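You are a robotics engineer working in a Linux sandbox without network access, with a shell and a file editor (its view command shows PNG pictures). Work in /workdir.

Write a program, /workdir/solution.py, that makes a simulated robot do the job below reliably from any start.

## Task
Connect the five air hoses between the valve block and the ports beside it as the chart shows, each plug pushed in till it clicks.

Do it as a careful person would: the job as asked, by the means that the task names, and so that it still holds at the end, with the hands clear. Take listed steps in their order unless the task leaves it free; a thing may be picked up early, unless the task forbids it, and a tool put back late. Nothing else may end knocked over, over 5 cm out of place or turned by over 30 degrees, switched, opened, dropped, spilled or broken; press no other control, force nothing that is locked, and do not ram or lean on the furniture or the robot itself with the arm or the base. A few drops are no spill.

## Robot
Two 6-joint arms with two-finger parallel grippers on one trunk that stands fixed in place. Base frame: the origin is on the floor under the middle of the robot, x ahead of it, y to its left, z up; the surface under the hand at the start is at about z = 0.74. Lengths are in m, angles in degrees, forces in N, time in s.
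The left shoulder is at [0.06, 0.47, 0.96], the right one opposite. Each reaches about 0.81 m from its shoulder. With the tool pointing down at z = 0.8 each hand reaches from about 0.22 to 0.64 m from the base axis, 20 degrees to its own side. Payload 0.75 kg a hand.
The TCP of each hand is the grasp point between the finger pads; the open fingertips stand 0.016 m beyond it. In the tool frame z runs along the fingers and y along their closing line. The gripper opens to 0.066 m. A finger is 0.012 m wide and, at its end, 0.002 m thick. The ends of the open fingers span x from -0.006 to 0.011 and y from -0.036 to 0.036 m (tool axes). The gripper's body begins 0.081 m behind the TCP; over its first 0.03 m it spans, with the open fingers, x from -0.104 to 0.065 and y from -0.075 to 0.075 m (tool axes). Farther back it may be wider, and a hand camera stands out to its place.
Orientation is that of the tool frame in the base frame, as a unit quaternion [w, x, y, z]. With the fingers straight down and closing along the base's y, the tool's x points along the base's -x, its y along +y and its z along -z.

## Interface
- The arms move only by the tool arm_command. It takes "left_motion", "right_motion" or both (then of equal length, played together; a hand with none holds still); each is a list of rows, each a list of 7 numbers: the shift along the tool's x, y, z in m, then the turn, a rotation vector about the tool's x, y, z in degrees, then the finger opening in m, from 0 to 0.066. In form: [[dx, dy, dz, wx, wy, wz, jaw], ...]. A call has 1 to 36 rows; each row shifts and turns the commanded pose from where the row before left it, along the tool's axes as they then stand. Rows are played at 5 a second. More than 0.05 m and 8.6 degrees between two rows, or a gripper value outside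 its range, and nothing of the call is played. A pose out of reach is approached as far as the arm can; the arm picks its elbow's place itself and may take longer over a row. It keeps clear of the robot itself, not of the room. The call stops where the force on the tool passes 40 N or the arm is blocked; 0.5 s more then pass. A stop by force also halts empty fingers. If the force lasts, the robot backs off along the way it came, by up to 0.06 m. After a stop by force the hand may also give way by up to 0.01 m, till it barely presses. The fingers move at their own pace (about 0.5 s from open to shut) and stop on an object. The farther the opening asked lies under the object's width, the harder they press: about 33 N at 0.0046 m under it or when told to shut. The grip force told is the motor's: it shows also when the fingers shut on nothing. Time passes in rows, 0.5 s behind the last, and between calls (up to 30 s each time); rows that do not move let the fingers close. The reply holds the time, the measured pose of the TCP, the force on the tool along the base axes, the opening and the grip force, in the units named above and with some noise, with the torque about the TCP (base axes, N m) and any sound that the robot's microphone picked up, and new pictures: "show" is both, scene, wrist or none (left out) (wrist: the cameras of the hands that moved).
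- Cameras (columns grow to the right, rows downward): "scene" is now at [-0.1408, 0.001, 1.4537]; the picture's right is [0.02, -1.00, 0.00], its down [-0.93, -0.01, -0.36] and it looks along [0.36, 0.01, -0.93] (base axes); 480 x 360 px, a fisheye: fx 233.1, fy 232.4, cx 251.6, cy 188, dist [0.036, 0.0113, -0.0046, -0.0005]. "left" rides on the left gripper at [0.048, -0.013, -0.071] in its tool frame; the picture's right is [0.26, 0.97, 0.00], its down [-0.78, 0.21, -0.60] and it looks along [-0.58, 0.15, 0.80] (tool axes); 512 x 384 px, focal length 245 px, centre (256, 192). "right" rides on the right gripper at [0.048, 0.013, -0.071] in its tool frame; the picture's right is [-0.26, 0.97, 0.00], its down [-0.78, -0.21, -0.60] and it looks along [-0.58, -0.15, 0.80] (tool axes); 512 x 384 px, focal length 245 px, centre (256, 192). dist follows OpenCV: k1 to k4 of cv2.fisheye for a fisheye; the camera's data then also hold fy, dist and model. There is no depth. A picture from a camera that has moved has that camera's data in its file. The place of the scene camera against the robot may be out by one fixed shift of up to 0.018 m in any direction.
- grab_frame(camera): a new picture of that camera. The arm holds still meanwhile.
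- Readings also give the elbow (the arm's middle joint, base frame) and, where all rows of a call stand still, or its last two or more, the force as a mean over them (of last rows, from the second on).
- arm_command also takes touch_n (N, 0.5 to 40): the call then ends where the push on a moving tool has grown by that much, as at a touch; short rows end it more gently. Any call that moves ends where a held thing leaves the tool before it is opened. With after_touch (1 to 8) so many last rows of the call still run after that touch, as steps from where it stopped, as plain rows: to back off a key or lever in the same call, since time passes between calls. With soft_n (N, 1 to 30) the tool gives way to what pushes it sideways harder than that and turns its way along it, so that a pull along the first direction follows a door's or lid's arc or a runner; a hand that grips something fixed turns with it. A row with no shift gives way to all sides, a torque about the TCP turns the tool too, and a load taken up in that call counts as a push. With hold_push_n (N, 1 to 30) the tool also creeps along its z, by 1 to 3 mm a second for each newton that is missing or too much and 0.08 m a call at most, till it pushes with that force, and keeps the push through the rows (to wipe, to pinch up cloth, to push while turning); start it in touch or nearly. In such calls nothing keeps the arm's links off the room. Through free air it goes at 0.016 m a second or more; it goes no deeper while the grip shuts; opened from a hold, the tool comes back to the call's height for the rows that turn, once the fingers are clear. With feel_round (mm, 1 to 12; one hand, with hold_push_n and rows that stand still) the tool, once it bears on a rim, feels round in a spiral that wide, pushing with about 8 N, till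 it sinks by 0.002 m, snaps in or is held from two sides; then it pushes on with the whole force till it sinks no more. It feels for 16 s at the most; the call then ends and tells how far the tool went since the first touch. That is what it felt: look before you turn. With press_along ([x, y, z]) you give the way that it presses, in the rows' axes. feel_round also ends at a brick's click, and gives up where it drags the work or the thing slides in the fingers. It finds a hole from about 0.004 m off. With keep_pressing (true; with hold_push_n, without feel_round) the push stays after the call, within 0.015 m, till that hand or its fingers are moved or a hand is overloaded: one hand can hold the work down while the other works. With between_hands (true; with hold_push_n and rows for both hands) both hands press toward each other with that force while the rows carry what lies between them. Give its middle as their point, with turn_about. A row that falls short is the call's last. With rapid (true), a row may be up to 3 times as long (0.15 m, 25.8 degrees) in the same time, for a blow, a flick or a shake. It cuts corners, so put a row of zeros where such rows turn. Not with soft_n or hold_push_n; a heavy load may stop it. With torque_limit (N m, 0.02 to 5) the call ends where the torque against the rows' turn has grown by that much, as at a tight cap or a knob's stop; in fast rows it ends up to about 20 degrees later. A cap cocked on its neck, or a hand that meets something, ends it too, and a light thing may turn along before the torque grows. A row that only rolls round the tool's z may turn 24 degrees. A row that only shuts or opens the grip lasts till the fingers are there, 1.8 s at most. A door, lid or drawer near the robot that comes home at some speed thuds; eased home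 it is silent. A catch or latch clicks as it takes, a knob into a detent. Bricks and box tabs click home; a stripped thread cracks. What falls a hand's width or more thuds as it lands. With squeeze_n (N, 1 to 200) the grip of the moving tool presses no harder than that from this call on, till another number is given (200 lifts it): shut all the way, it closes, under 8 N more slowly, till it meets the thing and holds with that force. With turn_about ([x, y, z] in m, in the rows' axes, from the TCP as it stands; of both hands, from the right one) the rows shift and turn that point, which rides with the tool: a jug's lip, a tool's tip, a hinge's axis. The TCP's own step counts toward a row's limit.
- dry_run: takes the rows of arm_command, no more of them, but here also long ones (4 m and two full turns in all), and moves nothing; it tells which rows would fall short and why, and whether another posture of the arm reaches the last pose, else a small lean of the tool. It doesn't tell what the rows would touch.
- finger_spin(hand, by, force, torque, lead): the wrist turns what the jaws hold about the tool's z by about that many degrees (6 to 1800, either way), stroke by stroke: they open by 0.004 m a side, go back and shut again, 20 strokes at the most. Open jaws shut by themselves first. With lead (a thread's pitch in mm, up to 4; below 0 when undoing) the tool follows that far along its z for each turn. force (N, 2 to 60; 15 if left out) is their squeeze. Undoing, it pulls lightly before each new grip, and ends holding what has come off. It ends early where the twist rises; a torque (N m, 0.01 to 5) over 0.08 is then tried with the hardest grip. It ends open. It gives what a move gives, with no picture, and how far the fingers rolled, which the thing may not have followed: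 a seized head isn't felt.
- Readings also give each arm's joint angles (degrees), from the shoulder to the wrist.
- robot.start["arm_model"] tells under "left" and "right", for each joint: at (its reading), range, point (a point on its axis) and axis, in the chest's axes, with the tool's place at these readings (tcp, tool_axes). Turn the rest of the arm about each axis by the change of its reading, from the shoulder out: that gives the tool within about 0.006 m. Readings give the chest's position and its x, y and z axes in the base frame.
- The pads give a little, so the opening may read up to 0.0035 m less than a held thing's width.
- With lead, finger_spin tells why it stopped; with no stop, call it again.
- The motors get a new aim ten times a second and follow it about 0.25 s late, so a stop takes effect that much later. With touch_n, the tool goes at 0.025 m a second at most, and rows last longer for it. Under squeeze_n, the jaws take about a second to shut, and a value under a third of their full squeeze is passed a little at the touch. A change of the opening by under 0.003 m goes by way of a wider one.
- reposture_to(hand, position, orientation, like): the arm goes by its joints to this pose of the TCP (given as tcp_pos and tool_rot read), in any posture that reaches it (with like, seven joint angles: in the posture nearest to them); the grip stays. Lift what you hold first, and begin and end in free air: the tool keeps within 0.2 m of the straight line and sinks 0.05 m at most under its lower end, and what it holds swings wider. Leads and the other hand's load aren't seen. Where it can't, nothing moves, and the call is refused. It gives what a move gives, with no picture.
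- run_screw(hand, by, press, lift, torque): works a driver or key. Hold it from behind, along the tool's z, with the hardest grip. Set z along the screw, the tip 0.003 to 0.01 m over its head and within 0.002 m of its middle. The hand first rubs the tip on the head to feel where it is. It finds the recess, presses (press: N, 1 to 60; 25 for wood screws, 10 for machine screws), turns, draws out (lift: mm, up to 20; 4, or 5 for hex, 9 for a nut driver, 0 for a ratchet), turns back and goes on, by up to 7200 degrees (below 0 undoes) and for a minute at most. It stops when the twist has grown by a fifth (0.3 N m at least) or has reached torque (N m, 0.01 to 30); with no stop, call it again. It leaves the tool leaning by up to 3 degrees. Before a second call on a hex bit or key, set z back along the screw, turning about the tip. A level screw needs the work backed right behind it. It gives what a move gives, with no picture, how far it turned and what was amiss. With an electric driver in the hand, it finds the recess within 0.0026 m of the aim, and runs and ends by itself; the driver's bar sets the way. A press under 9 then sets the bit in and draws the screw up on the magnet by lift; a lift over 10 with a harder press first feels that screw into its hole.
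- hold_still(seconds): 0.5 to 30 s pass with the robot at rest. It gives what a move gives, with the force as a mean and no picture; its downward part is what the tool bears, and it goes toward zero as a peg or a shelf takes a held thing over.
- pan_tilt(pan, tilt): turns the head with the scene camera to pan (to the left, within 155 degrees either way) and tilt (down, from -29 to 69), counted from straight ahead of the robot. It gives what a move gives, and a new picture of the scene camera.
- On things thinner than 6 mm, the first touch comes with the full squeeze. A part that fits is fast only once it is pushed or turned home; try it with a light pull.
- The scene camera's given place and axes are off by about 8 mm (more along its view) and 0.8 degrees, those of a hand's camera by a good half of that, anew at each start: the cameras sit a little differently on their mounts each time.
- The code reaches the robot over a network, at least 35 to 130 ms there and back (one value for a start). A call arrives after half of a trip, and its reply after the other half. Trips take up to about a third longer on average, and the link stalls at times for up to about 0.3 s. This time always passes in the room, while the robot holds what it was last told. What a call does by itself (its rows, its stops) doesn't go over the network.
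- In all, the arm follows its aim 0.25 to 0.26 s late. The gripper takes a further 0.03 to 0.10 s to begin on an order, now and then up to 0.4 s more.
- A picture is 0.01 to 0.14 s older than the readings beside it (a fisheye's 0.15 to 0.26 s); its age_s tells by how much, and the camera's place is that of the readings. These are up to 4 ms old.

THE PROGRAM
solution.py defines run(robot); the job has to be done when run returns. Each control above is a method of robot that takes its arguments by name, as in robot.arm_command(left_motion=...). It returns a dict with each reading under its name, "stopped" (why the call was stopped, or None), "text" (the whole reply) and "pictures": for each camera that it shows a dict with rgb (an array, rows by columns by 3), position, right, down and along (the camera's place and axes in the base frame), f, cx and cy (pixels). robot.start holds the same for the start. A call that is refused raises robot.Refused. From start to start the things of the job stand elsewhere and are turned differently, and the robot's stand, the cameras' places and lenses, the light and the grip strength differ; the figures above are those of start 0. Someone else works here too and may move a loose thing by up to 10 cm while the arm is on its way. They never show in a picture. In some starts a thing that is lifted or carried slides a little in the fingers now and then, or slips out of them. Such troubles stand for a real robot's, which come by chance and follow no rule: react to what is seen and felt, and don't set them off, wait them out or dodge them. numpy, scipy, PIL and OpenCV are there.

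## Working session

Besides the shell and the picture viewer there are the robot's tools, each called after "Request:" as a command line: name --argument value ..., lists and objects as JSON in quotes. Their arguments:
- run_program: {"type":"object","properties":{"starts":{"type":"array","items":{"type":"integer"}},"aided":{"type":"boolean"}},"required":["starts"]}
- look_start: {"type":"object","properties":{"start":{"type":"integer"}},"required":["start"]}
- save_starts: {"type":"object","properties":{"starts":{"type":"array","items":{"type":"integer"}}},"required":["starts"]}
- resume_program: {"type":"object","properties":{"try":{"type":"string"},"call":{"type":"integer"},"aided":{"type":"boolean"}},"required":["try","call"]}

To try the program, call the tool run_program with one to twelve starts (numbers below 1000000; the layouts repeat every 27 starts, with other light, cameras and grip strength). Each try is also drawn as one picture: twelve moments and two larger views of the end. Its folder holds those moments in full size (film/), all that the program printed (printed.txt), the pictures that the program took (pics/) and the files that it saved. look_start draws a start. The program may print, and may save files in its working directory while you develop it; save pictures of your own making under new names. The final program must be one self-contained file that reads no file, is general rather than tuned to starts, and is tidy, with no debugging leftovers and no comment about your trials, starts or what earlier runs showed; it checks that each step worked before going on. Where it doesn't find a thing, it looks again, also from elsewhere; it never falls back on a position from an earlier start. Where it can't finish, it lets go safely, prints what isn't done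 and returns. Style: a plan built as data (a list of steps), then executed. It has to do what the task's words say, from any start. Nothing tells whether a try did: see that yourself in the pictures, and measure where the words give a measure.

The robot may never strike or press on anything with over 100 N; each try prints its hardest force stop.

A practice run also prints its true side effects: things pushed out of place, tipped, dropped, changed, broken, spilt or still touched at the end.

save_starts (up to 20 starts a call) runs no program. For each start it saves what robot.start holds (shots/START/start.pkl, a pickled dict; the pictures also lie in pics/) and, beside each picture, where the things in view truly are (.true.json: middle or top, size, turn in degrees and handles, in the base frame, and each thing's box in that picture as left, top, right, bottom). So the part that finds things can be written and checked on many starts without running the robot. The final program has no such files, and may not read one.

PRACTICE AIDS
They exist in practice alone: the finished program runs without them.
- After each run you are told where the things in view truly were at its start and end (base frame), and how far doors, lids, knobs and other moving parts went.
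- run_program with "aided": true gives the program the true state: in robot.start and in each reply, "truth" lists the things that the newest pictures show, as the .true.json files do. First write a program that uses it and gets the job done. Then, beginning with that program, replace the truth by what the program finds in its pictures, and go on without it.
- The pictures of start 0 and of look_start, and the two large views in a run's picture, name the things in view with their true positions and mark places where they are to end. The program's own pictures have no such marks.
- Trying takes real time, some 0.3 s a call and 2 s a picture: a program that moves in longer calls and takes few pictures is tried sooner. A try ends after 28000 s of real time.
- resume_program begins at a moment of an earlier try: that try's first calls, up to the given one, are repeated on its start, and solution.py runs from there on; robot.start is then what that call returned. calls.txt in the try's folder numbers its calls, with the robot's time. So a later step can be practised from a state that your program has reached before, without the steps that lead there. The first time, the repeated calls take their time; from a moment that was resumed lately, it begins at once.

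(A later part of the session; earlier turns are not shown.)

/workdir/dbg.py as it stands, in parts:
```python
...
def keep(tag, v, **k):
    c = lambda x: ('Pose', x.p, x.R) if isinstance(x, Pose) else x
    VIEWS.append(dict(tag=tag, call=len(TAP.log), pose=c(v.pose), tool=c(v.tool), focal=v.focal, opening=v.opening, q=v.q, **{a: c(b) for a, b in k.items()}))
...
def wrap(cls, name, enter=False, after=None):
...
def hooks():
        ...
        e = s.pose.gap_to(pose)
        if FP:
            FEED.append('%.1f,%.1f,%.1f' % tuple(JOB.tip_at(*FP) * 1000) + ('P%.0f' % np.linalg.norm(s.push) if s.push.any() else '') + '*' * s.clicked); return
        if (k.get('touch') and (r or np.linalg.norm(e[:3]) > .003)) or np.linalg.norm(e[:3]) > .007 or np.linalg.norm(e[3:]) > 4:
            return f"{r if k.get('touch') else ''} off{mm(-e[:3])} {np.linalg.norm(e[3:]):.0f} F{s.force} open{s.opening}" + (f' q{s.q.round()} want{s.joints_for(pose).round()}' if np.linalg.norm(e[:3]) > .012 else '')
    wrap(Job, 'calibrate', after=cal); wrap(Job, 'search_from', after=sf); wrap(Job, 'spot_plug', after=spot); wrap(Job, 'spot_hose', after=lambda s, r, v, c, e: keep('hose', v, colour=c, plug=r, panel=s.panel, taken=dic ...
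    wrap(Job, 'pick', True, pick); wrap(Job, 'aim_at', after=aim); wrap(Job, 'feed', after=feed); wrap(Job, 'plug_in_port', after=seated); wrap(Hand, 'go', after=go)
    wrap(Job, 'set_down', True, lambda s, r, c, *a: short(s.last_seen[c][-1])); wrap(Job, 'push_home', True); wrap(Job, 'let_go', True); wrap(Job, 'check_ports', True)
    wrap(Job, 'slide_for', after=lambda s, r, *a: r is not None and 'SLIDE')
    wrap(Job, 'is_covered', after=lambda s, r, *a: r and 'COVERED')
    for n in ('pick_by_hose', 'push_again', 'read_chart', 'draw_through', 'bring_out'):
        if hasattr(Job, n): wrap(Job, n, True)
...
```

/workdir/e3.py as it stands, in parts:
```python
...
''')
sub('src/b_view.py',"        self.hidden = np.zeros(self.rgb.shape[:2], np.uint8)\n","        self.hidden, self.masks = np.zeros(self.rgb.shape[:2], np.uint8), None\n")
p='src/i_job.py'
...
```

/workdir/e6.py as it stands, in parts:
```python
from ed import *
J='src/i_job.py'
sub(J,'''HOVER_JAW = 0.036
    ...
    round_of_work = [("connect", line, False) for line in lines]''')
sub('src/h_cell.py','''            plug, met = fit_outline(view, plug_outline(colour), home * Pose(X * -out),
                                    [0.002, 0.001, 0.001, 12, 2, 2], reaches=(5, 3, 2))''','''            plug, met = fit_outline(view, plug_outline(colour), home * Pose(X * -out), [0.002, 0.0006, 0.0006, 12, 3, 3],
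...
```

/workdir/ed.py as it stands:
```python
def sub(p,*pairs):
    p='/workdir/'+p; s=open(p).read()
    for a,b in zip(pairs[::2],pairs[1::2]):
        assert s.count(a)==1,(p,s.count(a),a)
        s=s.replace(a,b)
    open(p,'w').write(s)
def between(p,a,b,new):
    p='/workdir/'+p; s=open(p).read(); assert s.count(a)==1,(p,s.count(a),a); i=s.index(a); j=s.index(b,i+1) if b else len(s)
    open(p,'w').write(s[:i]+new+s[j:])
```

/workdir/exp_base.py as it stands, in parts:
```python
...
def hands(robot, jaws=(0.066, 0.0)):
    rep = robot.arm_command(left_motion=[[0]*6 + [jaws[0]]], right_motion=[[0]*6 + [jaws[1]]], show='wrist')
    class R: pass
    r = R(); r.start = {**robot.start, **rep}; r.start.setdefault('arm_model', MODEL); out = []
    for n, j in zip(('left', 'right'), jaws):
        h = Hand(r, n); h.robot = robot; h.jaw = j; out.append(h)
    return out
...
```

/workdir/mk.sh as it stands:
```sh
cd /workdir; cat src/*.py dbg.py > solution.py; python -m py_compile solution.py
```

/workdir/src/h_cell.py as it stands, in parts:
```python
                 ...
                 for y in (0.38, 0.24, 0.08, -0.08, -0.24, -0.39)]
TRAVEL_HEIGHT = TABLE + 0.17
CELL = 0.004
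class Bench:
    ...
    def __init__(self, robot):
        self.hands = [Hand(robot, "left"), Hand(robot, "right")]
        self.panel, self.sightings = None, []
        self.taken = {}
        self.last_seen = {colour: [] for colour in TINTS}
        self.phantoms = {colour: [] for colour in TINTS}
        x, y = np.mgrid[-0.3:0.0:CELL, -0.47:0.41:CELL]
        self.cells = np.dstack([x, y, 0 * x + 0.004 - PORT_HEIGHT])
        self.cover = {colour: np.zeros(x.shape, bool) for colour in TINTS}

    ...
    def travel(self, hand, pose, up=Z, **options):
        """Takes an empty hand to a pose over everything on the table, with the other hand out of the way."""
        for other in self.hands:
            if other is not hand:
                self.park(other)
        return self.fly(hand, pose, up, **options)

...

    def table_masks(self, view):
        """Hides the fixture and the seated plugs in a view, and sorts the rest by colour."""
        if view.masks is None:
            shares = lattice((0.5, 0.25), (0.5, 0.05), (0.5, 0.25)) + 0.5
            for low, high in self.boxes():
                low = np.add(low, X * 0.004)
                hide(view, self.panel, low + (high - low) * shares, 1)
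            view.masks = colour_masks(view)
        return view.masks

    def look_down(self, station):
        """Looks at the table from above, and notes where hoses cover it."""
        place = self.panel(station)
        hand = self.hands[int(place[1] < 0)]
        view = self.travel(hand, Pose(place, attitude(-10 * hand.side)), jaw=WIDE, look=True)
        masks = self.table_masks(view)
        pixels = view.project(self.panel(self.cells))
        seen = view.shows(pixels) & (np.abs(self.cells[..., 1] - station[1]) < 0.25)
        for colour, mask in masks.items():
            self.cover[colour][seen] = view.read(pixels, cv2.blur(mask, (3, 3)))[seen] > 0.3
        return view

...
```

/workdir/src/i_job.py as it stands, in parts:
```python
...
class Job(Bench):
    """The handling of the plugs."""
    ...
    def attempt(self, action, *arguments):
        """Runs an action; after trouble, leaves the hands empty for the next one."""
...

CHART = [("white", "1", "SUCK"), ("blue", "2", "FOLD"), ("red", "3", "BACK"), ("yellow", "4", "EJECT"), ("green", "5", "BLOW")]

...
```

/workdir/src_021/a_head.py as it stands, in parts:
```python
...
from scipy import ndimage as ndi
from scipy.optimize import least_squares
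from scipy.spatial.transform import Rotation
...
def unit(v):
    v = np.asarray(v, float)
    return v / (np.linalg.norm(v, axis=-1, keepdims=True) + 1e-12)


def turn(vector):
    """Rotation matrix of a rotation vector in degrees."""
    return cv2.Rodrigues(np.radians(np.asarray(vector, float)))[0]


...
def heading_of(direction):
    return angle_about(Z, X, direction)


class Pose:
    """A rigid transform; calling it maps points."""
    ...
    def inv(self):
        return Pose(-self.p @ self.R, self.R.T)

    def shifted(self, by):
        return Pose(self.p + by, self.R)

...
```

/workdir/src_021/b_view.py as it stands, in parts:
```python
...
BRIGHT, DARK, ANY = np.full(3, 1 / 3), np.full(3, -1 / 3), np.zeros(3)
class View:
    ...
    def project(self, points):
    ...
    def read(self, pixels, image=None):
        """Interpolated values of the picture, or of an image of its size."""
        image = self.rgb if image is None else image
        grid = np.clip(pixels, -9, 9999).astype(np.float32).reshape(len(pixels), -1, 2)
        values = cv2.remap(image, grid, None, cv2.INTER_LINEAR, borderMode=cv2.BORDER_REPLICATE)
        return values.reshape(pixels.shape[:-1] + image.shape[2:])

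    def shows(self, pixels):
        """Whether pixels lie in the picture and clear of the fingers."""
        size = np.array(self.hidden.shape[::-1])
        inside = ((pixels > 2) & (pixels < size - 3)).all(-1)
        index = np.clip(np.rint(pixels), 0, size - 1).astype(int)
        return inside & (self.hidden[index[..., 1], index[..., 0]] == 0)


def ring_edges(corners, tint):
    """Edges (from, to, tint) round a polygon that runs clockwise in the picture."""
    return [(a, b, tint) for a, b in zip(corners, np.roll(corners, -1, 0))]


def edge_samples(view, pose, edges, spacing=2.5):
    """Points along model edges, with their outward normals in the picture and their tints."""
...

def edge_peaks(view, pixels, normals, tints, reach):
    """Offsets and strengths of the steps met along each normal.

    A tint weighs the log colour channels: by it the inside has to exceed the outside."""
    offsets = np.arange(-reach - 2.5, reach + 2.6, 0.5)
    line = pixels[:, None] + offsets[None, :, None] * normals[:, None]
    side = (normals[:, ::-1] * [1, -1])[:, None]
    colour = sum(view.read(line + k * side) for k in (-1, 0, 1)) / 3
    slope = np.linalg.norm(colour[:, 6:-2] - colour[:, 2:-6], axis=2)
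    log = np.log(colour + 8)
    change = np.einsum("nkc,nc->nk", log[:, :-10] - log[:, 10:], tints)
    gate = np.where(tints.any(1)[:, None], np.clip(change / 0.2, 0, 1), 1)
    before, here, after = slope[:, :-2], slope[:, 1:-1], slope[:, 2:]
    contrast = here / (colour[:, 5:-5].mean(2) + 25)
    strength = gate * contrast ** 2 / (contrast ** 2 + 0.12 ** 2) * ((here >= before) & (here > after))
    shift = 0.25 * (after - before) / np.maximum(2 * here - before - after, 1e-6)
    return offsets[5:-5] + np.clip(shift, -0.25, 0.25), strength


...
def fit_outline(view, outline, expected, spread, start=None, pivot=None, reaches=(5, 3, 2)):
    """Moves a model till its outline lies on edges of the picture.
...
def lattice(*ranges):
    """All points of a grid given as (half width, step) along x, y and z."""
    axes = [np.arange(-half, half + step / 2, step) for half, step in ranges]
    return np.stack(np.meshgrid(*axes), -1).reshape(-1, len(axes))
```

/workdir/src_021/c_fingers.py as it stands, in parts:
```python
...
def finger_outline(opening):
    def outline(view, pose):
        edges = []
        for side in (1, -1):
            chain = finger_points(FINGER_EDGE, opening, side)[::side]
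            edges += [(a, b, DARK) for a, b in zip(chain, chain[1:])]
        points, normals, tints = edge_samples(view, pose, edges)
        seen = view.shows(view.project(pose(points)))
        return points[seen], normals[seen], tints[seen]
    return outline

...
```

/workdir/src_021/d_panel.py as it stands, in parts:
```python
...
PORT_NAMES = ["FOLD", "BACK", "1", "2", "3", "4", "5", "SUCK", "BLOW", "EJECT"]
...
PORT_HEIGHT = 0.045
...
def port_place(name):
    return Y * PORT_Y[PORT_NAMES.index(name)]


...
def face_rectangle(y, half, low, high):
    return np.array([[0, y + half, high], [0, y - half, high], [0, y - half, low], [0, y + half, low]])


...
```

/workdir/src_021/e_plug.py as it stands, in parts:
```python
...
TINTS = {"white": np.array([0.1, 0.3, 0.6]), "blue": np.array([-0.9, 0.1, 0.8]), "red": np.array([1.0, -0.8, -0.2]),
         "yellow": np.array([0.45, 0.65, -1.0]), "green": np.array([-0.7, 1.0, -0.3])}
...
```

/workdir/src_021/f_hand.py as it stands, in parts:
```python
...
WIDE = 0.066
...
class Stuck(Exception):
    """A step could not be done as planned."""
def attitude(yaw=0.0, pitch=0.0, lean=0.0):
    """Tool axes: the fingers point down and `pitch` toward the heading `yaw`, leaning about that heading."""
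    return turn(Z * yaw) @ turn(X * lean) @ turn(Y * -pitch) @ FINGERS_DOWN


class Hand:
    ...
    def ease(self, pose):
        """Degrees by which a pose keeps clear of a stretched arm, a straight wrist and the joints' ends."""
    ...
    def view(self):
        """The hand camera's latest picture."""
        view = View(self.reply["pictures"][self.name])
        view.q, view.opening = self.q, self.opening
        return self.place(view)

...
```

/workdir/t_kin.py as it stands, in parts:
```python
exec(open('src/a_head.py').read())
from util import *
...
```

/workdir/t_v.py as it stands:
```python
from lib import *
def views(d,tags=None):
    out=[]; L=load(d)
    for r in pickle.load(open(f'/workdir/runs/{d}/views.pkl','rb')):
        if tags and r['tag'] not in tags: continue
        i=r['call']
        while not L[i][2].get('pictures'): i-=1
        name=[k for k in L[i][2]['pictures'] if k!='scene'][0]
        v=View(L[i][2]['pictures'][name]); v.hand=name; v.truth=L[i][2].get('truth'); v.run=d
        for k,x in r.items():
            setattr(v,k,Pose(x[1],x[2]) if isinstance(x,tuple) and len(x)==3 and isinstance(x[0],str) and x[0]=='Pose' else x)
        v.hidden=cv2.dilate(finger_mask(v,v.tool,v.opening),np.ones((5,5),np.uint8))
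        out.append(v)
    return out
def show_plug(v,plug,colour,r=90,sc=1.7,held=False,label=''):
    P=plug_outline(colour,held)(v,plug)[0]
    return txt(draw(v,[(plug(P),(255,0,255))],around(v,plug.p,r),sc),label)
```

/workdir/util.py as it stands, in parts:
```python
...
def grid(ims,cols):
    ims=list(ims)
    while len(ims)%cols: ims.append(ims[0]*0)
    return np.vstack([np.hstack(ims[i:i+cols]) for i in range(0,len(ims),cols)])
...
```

View /workdir/v/a.png

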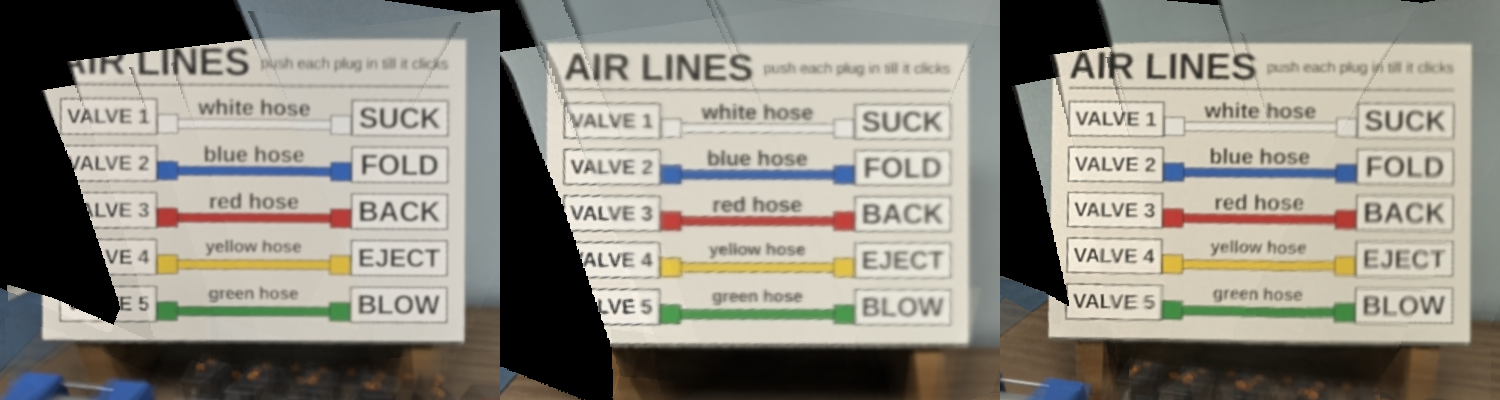

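```bash
cd /workdir && cat > src/e_sheet.py <<'E'


# ---------------------------------------------------------------- the chart
# Its frame sits in the middle of the board: x into it, y to the left, z up along it.
# Each of its lines shows a valve's number, a bar in a hose's colour and a port's name.

CHART_HEIGHT, CHART_TILT, CHART_HALF = 0.231, 30, (0.21, 0.15)
LINE_Z = 0.072 - 0.0465 * np.arange(5)
BAR_Z, BAR_HALF, BAR_END = LINE_Z - 0.007, (0.076, 0.0045), (0.0865, 0.0105, 0.009)
# For the two columns of writing: y, width, height, and what may be written there.
COLUMNS = [(0.1095, 0.0105, 0.015, [name for name in PORT_NAMES if name.isdigit()]),
           (-0.145, 0.08, 0.019, [name for name in PORT_NAMES if not name.isdigit()])]
INK_STEP = 0.0005


def chart_outline(view, pose):
    (middle, half, high), edges = BAR_END, []
    for z in BAR_Z:
        edges += ring_edges(face_rectangle(0, BAR_HALF[0], z - BAR_HALF[1], z + BAR_HALF[1]), DARK)[::2]
        for y in (middle, -middle):
            edges += ring_edges(face_rectangle(y, half, z - high, z + high), DARK)
    edges += ring_edges(face_rectangle(0, CHART_HALF[0], -CHART_HALF[1], CHART_HALF[1]), ANY)
    return visible_samples(view, pose, edges)


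def find_chart(view, panel):
    """The chart behind the row of ports, found by its vivid bars on pale paper; or None."""
    chroma, free = np.ptp(view.soft, axis=2), view.hidden == 0
    vivid = cv2.blur(np.float32(free & (chroma > 0.55)), (3, 3))
    paper = cv2.blur(np.float32(free & (chroma < 0.4) & (view.soft.mean(2) > 4.5)), (3, 3))
    bars = np.array([[0, y, z] for z in BAR_Z for y in (-0.092, -0.08, -0.03, 0.03, 0.08, 0.092)])
    gaps = np.array([[0, side * y, z + up] for z in BAR_Z for side in (1, -1) for y, up in ((0.105, -0.005), (0.05, -0.013))])
    shifts, options = lattice((0.15, 0.01), (0.3, 0.005), (0, 1)), []
    for yaw in range(-40, 41, 5):
        pose = panel * Pose([0.22, 0, CHART_HEIGHT - PORT_HEIGHT], turn(Z * yaw) @ turn(Y * CHART_TILT))
        on_bars, on_paper = (view.read(view.project(pose(points) + shifts[:, None]), image).mean(1)
                             for points, image in ((bars, vivid), (gaps, paper)))
        scores = on_bars * on_paper
        options.append((scores.max(), pose.shifted(shifts[scores.argmax()])))
    score, pose = max(options, key=lambda option: option[0])
    if score < 0.15:
        return None
    return fit_outline(view, chart_outline, pose, [0.015, 0.015, 0.015, 2, 2, 5], reaches=(6, 4, 3, 2))[0]


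def lettering(text, width, height):
    """A picture of some text in dark ink that fills the given size."""
    sheet = np.zeros((100, 400), np.uint8)
    cv2.putText(sheet, text, (20, 80), cv2.FONT_HERSHEY_SIMPLEX, 2.5, 255, 10)
    left, top, wide, high = cv2.boundingRect(sheet)
    size = round(width / INK_STEP), round(height / INK_STEP)
    ink = cv2.resize(sheet[top:top + high, left:left + wide], size, interpolation=cv2.INTER_AREA)
    return -cv2.GaussianBlur(np.pad(np.float32(ink), 4), (0, 0), 2.5)


def likeness(view, chart, z, column):
    """How well each possible text matches what is written in one line and column; zeros if it is hidden."""
    middle, width, height, texts = column
    up, left = np.mgrid[height / 2 + 0.005:-height / 2 - 0.005:-INK_STEP, width / 2 + 0.006:-width / 2 - 0.006:-INK_STEP]
    pixels = view.project(chart(np.dstack([0 * up, middle + left, z + up])))
    if not view.shows(pixels).all():
        return np.zeros(len(texts))
    patch = view.read(pixels).mean(2)
    return np.array([max(cv2.matchTemplate(patch, lettering(text, width + more, height), cv2.TM_CCOEFF_NORMED).max()
                         for more in (-0.003, 0, 0.002)) for text in texts])


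def chart_readings(view, chart):
    """Scores, indexed by line and choice, for the hoses' colours, the valves' numbers and the ports' names."""
    pixels = view.project(chart([[[0, y, z] for y in np.arange(-0.07, 0.07, 0.005)] for z in [*BAR_Z, *BAR_Z - 0.014]]))
    bar, paper = np.split(np.log(view.read(pixels) + 8), 2)
    seen = np.logical_and(*np.split(view.shows(pixels), 2))[..., None]
    shade = ((bar - paper) * seen).sum(1) / (seen.sum(1) + 1e-9)
    strength = np.clip(np.ptp(shade, axis=1, keepdims=True) / 0.6, 0, 1)
    hues = unit(shade - shade.mean(1, keepdims=True)) @ unit(list(TINTS.values())).T
    colours = np.where(np.array(list(TINTS)) == "white", 1 - strength, hues * strength) * (seen.sum(1) > 5)
    return np.array([colours] + [[likeness(view, chart, z, column) for z in LINE_Z] for column in COLUMNS])
E
python - <<'E'
from ed import *
sub('src/b_view.py','''def edge_peaks(''','''def visible_samples(view, pose, edges):
    points, normals, tints = edge_samples(view, pose, edges)
    seen = view.shows(view.project(pose(points))) & (view.pose.inv()(pose(points))[:, 2] > 0.03)
    return points[seen], normals[seen], tints[seen]


def edge_peaks(''')
sub('src/c_fingers.py','''        points, normals, tints = edge_samples(view, pose, edges)
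        seen = view.shows(view.project(pose(points)))
        return points[seen], normals[seen], tints[seen]
''','''        return visible_samples(view, pose, edges)
''')
sub('src/d_panel.py','''        points, normals, tints = edge_samples(view, pose, edges)
        seen = view.shows(view.project(pose(points))) & (view.pose.inv()(pose(points))[:, 2] > 0.03)
        return points[seen], normals[seen], tints[seen]
''','''        return visible_samples(view, pose, edges)
''')
E
cat > t_ch2.py <<'E'
from t_v import *
import time
print(cv2.__version__)
for d in sorted(glob.glob('runs/'+sys.argv[1]+'*')):
    d=d[5:]
    for v in views(d,['chart']):
        t=time.time(); c=find_chart(v,v.panel)
        if not c: print(d,v.call,None); continue
        R=chart_readings(v,c); true=[[0,1,2,3,4],[0,1,2,3,4],[2,0,1,4,3]]; o=[]
        for r,tr in zip(R,true):
            o.append(' '.join('  -  ' if not x.any() else '%2.0f/%2.0f'%(x[k]*99,np.delete(x,k).max()*99) for x,k in zip(r,tr)))
        print(d[9:],v.call,(v.panel.inv()(c.p)*1000).round(),round(heading_of(c.R[:,0])),' | '.join(o),round(time.time()-t,1))
wr('a',grid([np.uint8(255+lettering(t,.08,.019)) for t in PORT_NAMES],5))
E
python t_ch2.py 022
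```

```text
4.12.0
17 27 [168.  73. 190.] 6 93/ 5 98/17 93/41 96/31 99/43 | 91/85 96/72 88/83   -     -   | 94/57 93/46 87/61 90/36 90/48 0.5
17 28 [173.  19. 191.] 5 94/ 4 98/17 93/41 96/30 82/35 |   -     -     -     -     -   | 18/29  4/26  4/26  1/26 16/10 0.5
022_start17 30 None
17 32 [169.  73. 189.] 6 93/ 5 98/20 93/41 96/30 99/41 | 88/83 94/65 85/76 91/75 90/71 |   -     -     -     -     -   0.4
17 33 [174.  21. 189.] 6 95/ 4 98/19 93/40 96/30 90/37 | 55/47 16/23   -     -     -   | 17/28  5/29  8/29   -     -   0.4
022_start17 35 None
21 27 [279.  80. 187.] 0 92/ 7 98/19 92/42 97/29 99/46 | 89/85 94/72 89/85 95/75   -   | 93/55 92/46 87/62 91/38 89/47 0.4
21 29 [280.  77. 187.] 0 92/ 7 96/ 9 93/42 96/33 79/38 | 92/83   -     -     -     -   | 91/56 92/45 87/60 86/40 89/48 0.4
21 30 [278. -98. 188.] -1 98/ 1  2/97 -1/97 -1/98 -0/98 | 26/55 15/ 5   -     -     -   | 13/20 -3/18 18/18 22/23   -   0.4
21 32 [281.  79. 187.] 0 93/ 6 98/20 93/42 97/28 99/45 | 89/84 92/63 88/78 92/73 89/70 |   -     -     -     -     -   0.3
21 34 [280.  79. 187.] 0 91/ 7 97/12 93/42 96/32 91/42 | 91/85 90/76 88/90 96/82   -   | 93/56 93/45 86/59 88/38 90/50 0.4
21 35 [280. -96. 188.] 1 97/ 1  2/97 -1/97 -1/97 -0/98 | 26/53 15/ 6  7/16   -     -   | 11/22 -1/22   -     -     -   0.3
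23 27 [186.  11. 187.] 10 90/ 8 98/17 93/42 96/31 99/45 | 89/85 91/61 88/78 93/78 87/70 | 94/56 93/44 87/61   -     -   0.4
23 29 [186.  11. 188.] 9 90/ 8 98/16 93/42 96/31 99/46 | 91/86   -     -     -     -   | 93/55 93/45 87/59 89/40 89/48 0.4
23 30 [ 214. -162.  190.] 8 98/ 1  1/97 -1/98 -1/98  4/80 | 24/45 16/ 4  4/16 14/17   -   |  7/18   -     -     -     -   0.4
23 32 [176. 110. 191.] 4 92/ 7 85/16 68/29 66/31 43/56 | 33/38 32/24   -     -     -   |   -     -     -     -     -   0.3
23 33 [187.  10. 188.] 10 90/ 8 98/18 93/41 96/30 99/43 | 89/80   -     -     -     -   | 93/54 91/44 86/61   -     -   0.4
23 35 [246. -94. 188.] 42 92/ 6 73/25 48/48 31/68  8/91 |   -     -     -     -     -   |  4/18 15/16 -3/17 -10/ 8   -   0.4
```

```bash
cd /workdir && cat > t_ch3.py <<'E'
from t_v import *
import lib
D=[]
for d in sorted(glob.glob('runs/'+sys.argv[1]+'*')):
    for v in views(d[5:],['chart']):
        c=find_chart(v,v.panel)
        if c: D.append((v,c,chart_readings(v,c)[1:].max()>.8))
for font,th,pad,bl in product((0,2),(7,10,13),(0,1,2),(1.5,2.5)):
    def lettering(text, width, height):
        sheet = np.zeros((100, 400), np.uint8)
        cv2.putText(sheet, text, (20, 80), font, 2.5, 255, th)
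        left, top, wide, high = cv2.boundingRect(sheet)
        ink = cv2.resize(sheet[top:top + high, left:left + wide], (round(width / INK_STEP), round(height / INK_STEP)), interpolation=cv2.INTER_AREA)
        k=6-pad
        return -cv2.GaussianBlur(np.pad(np.float32(ink), 6), (0, 0), bl)[k:-k,k:-k]
    lib.lettering=lettering; M=[[],[]]; bad=[0,0]
    for v,c,good in D:
        R=chart_readings(v,c)
        for j,tr in enumerate([[0,1,2,3,4],[2,0,1,4,3]]):
            if good: M[j]+=[(x[k],x[k]-np.delete(x,k).max()) for x,k in zip(R[j+1],tr) if x.any()]
            else: bad[j]=max(bad[j],R[j+1].max())
    print(font,th,pad,bl,*['| min %.2f margin %.2f %.2f bad %.2f'%(*np.min(m,0),np.mean(m,0)[1],b) for m,b in zip(M,bad)])
E
python t_ch3.py 022 | awk '$9>0.03'
```

```text
(no output)
```

```bash
cd /workdir && python t_ch3.py 022 | sort -k9,9nr | head -8; python - <<'E'
from t_v import *
ims=[]
for d,i in (('022_start17',3),('022_start21',4),('022_start21',0),('022_start23',0)):
    v=views(d,['chart'])[i]; c=find_chart(v,v.panel)
    for z in LINE_Z:
        up,left=np.mgrid[.0125:-.0125:-.0005,.0125:-.0125:-.0005]
        ims.append(cv2.resize(v.read(v.project(c(np.dstack([0*up,.1095+left,z+up])))).astype(np.uint8),(100,100)))
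for t in '12345': ims.append(cv2.resize(np.dstack([np.uint8(255+np.pad(lettering(t,.0105,.015),((6,6),(10,11))))]*3),(100,100)))
wr('a',grid(ims,10))
E
```

```text
2 10 1 2.5 | min 0.81 margin -0.00 0.13 bad 0.62 | min 0.86 margin 0.32 0.47 bad 0.30
2 10 2 2.5 | min 0.83 margin -0.00 0.12 bad 0.60 | min 0.86 margin 0.29 0.45 bad 0.28
0 13 0 2.5 | min 0.80 margin -0.01 0.11 bad 0.69 | min 0.75 margin 0.28 0.45 bad 0.34
0 13 1 2.5 | min 0.82 margin -0.01 0.12 bad 0.65 | min 0.75 margin 0.26 0.44 bad 0.32
0 13 2 2.5 | min 0.84 margin -0.01 0.12 bad 0.61 | min 0.76 margin 0.24 0.42 bad 0.30
2 13 0 1.5 | min 0.77 margin -0.01 0.13 bad 0.64 | min 0.76 margin 0.29 0.43 bad 0.32
2 10 0 2.5 | min 0.78 margin -0.02 0.12 bad 0.66 | min 0.86 margin 0.33 0.48 bad 0.33
2 13 1 1.5 | min 0.80 margin -0.02 0.12 bad 0.58 | min 0.75 margin 0.26 0.41 bad 0.28
```

View /workdir/v/a.png

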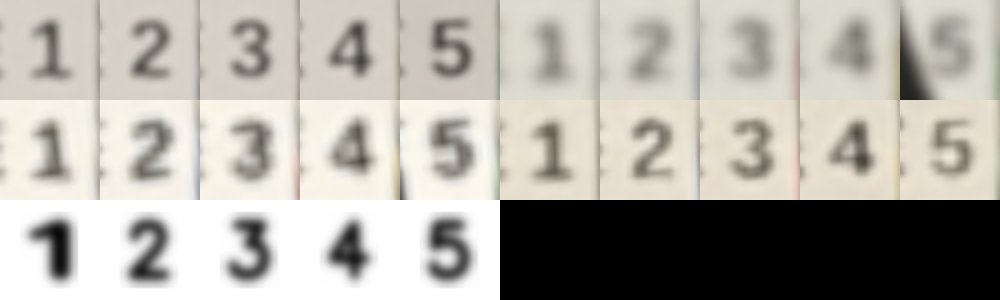

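```bash
cd /workdir && python - <<'E'
from ed import *
sub('src/a_head.py','from scipy.optimize import least_squares','from scipy.optimize import least_squares, linear_sum_assignment')
sub('src/e_sheet.py','cv2.FONT_HERSHEY_SIMPLEX','cv2.FONT_HERSHEY_DUPLEX',
'return -cv2.GaussianBlur(np.pad(np.float32(ink), 4), (0, 0), 2.5)','return -cv2.GaussianBlur(np.pad(np.float32(ink), 2), (0, 0), 2.5, borderType=cv2.BORDER_CONSTANT)')
open('src/e_sheet.py','a').write('''

def pair_off(scores):
    """The best choice for each line, each choice used once; and by how much that beats any swap of two."""
    choices = linear_sum_assignment(-scores)[1]
    loss = np.diag(scores[:, choices])[:, None] - scores[:, choices]
    return choices, (loss + loss.T + 9 * np.eye(len(scores))).min()
''')
sub('src/h_cell.py','''TRAVEL_HEIGHT = ''','''CHART_STATIONS = [(x, y, height) for x, height in ((-0.15, 0.21), (-0.06, 0.18), (-0.22, 0.24))
                  for y in (0.03, 0.12, -0.07, -0.16, 0.21, -0.25)]
TRAVEL_HEIGHT = ''',
'''    def table_masks(self''','''    def look_from(self, station, pitch):
        """A view with the hand on whose side a station lies; from farther back if it cannot reach that."""
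        place = self.panel(station)
        hand = self.hands[int(place[1] < 0)]
        poses = [Pose(place - X * back, attitude(-10 * hand.side, pitch)) for back in (0, 0.03, 0.06, 0.09)]
        return self.travel(hand, max(poses, key=lambda pose: min(hand.ease(pose), 0)), jaw=WIDE, look=True)

    def read_chart(self):
        """Reads which hose joins which two ports, from as many places as it takes to be sure."""
        sums, counts = np.zeros((3, 5, 5)), np.zeros((3, 5, 1))
        for station in CHART_STATIONS:
            view = self.look_from(station, 24)
            chart = find_chart(view, self.panel)
            readings = chart_readings(view, chart) if chart else np.zeros_like(sums)
            legible = (readings.max(2, keepdims=True) > 0.7) & (readings[1:].max() > 0.8)
            sums, counts = sums + readings * legible, counts + legible
            choices, margins = zip(*(pair_off(scores) for scores in sums / np.maximum(counts, 1)))
            if counts.all() and min(margins) > 0.12:
                break
        if min(margins) < 0.03:
            raise Stuck("the chart could not be read")
        names = [list(TINTS)] + [column[-1] for column in COLUMNS]
        self.lines = [tuple(texts[choice] for texts, choice in zip(names, line)) for line in zip(*choices)]

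    def table_masks(self''',
'''        place = self.panel(station)
        hand = self.hands[int(place[1] < 0)]
        view = self.travel(hand, Pose(place, attitude(-10 * hand.side)), jaw=WIDE, look=True)
''','''        view = self.look_from(station, 0)
''',
'''        self.taken = {}
''','''        self.lines, self.taken = [], {}
''')
between('src/i_job.py','CHART = [(',None,'''# Steps are (action, arguments, whether the rest depends on it).
PREPARATION = [("find_panel", (), True), ("calibrate", ("right",), True), ("calibrate", ("left",), True),
               ("read_chart", (), True), ("clear_front", (), False)]


def work_plan(lines):
    """Connects the chart's lines from left to right and checks them; later rounds make good what is amiss."""
    lines = sorted(lines, key=lambda line: -min(port_place(port)[1] for port in line[1:]))
    return ([("connect", line, False) for line in lines] + [("check_ports", (), False)]) * 3


def execute(job, plan):
    for action, arguments, essential in plan:
        if not job.attempt(getattr(job, action), *arguments) and essential:
            return False
    return True


def run(robot):
    job = Job(robot)
    if execute(job, PREPARATION):
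        execute(job, work_plan(job.lines))
    else:
        print("NOT done: no hose is connected")
    job.attempt(job.withdraw)
    for colour, *ports in job.lines:
        missing = " and ".join(port for port in ports if job.taken.get(port) != colour)
        print(f"{colour} hose: " + (f"NOT connected to {missing}" if missing else f"joins {' and '.join(ports)}"))
''')
sub('dbg.py',"    wrap(Job, 'slide_for'","    wrap(Job, 'look_from', after=lambda s, r, st, p: keep('chart', r, panel=s.panel) if p else None)\n    wrap(Job, 'slide_for'")
E
sh mk.sh; cat > t_ch4.py <<'E'
exec(open('fake.py').read().split("if __name__")[0])
import t_v,glob,itertools,sys
for d in sorted(glob.glob('runs/'+sys.argv[1]+'*')):
    V=t_v.views(d[5:],['chart']); it=itertools.cycle(V); n=[]
    job.panel=Pose(V[0].panel.p,V[0].panel.R); job.travel=lambda *a,**k:n.append(1) or next(it)
    job.read_chart(); print(d,len(n),job.lines)
E
python t_ch4.py 022
```

```text
runs/022_start17 18 [('white', '1', 'SUCK'), ('blue', '2', 'FOLD'), ('red', '3', 'BACK'), ('yellow', '4', 'EJECT'), ('green', '5', 'BLOW')]
runs/022_start21 4 [('white', '1', 'SUCK'), ('blue', '2', 'FOLD'), ('red', '3', 'BACK'), ('yellow', '4', 'EJECT'), ('green', '5', 'BLOW')]
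runs/022_start23 2 [('white', '1', 'SUCK'), ('blue', '2', 'FOLD'), ('red', '3', 'BACK'), ('yellow', '4', 'EJECT'), ('green', '5', 'BLOW')]
```

```bash
cd /workdir && sh mk.sh && wc -l src/*.py dbg.py solution.py && ls runs | tail -5 && cat summ.sh brief.sh
```

```text
   119 src/a_head.py
   145 src/b_view.py
    33 src/c_fingers.py
   121 src/d_panel.py
   204 src/e_plug.py
    84 src/e_sheet.py
   195 src/f_hand.py
    33 src/g_cal.py
    60 src/g_room.py
   249 src/h_cell.py
   531 src/i_job.py
   116 dbg.py
  1890 solution.py
  3780 total
021_start5
021_start8
022_start17
022_start21
022_start23
for d in "$@"; do f=$d/out.txt; echo "== ${d#runs/} pick $(grep -c ' pick (' $f) hose $(grep -c 'pick_by_hose (' $f) down $(grep -c 'set_down (' $f) feed $(grep -c 'feed -> T' $f)+$(grep -c 'feed -> F' $f) again $(grep -c 'push_again (' $f) $(tail -1 $f | cut -c1-40)"; grep -E "NOT|Error" $f; grep trouble $f | cut -c11-90 | sed 's/ in row [0-9]* ([a-z]* hand)//' | sort | uniq -c; done
# brief.sh dir from to
awk -v a=$2 -v b=$3 '{ if ($1+0>0) c=$1+0; if (c>=a && c<=b) print }' runs/$1/out.txt | grep -vE "${4:-search_from|aim_at}" | grep -vE "let_go \(\)|push_home ->|trouble: the (left|right) arm" | sed 's/  */ /g; s/ open0.015[23]//; s/choose_grasp -> //; s/row [0-9]* ([a-z]* hand): //' | cut -c1-${5:-125}
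```

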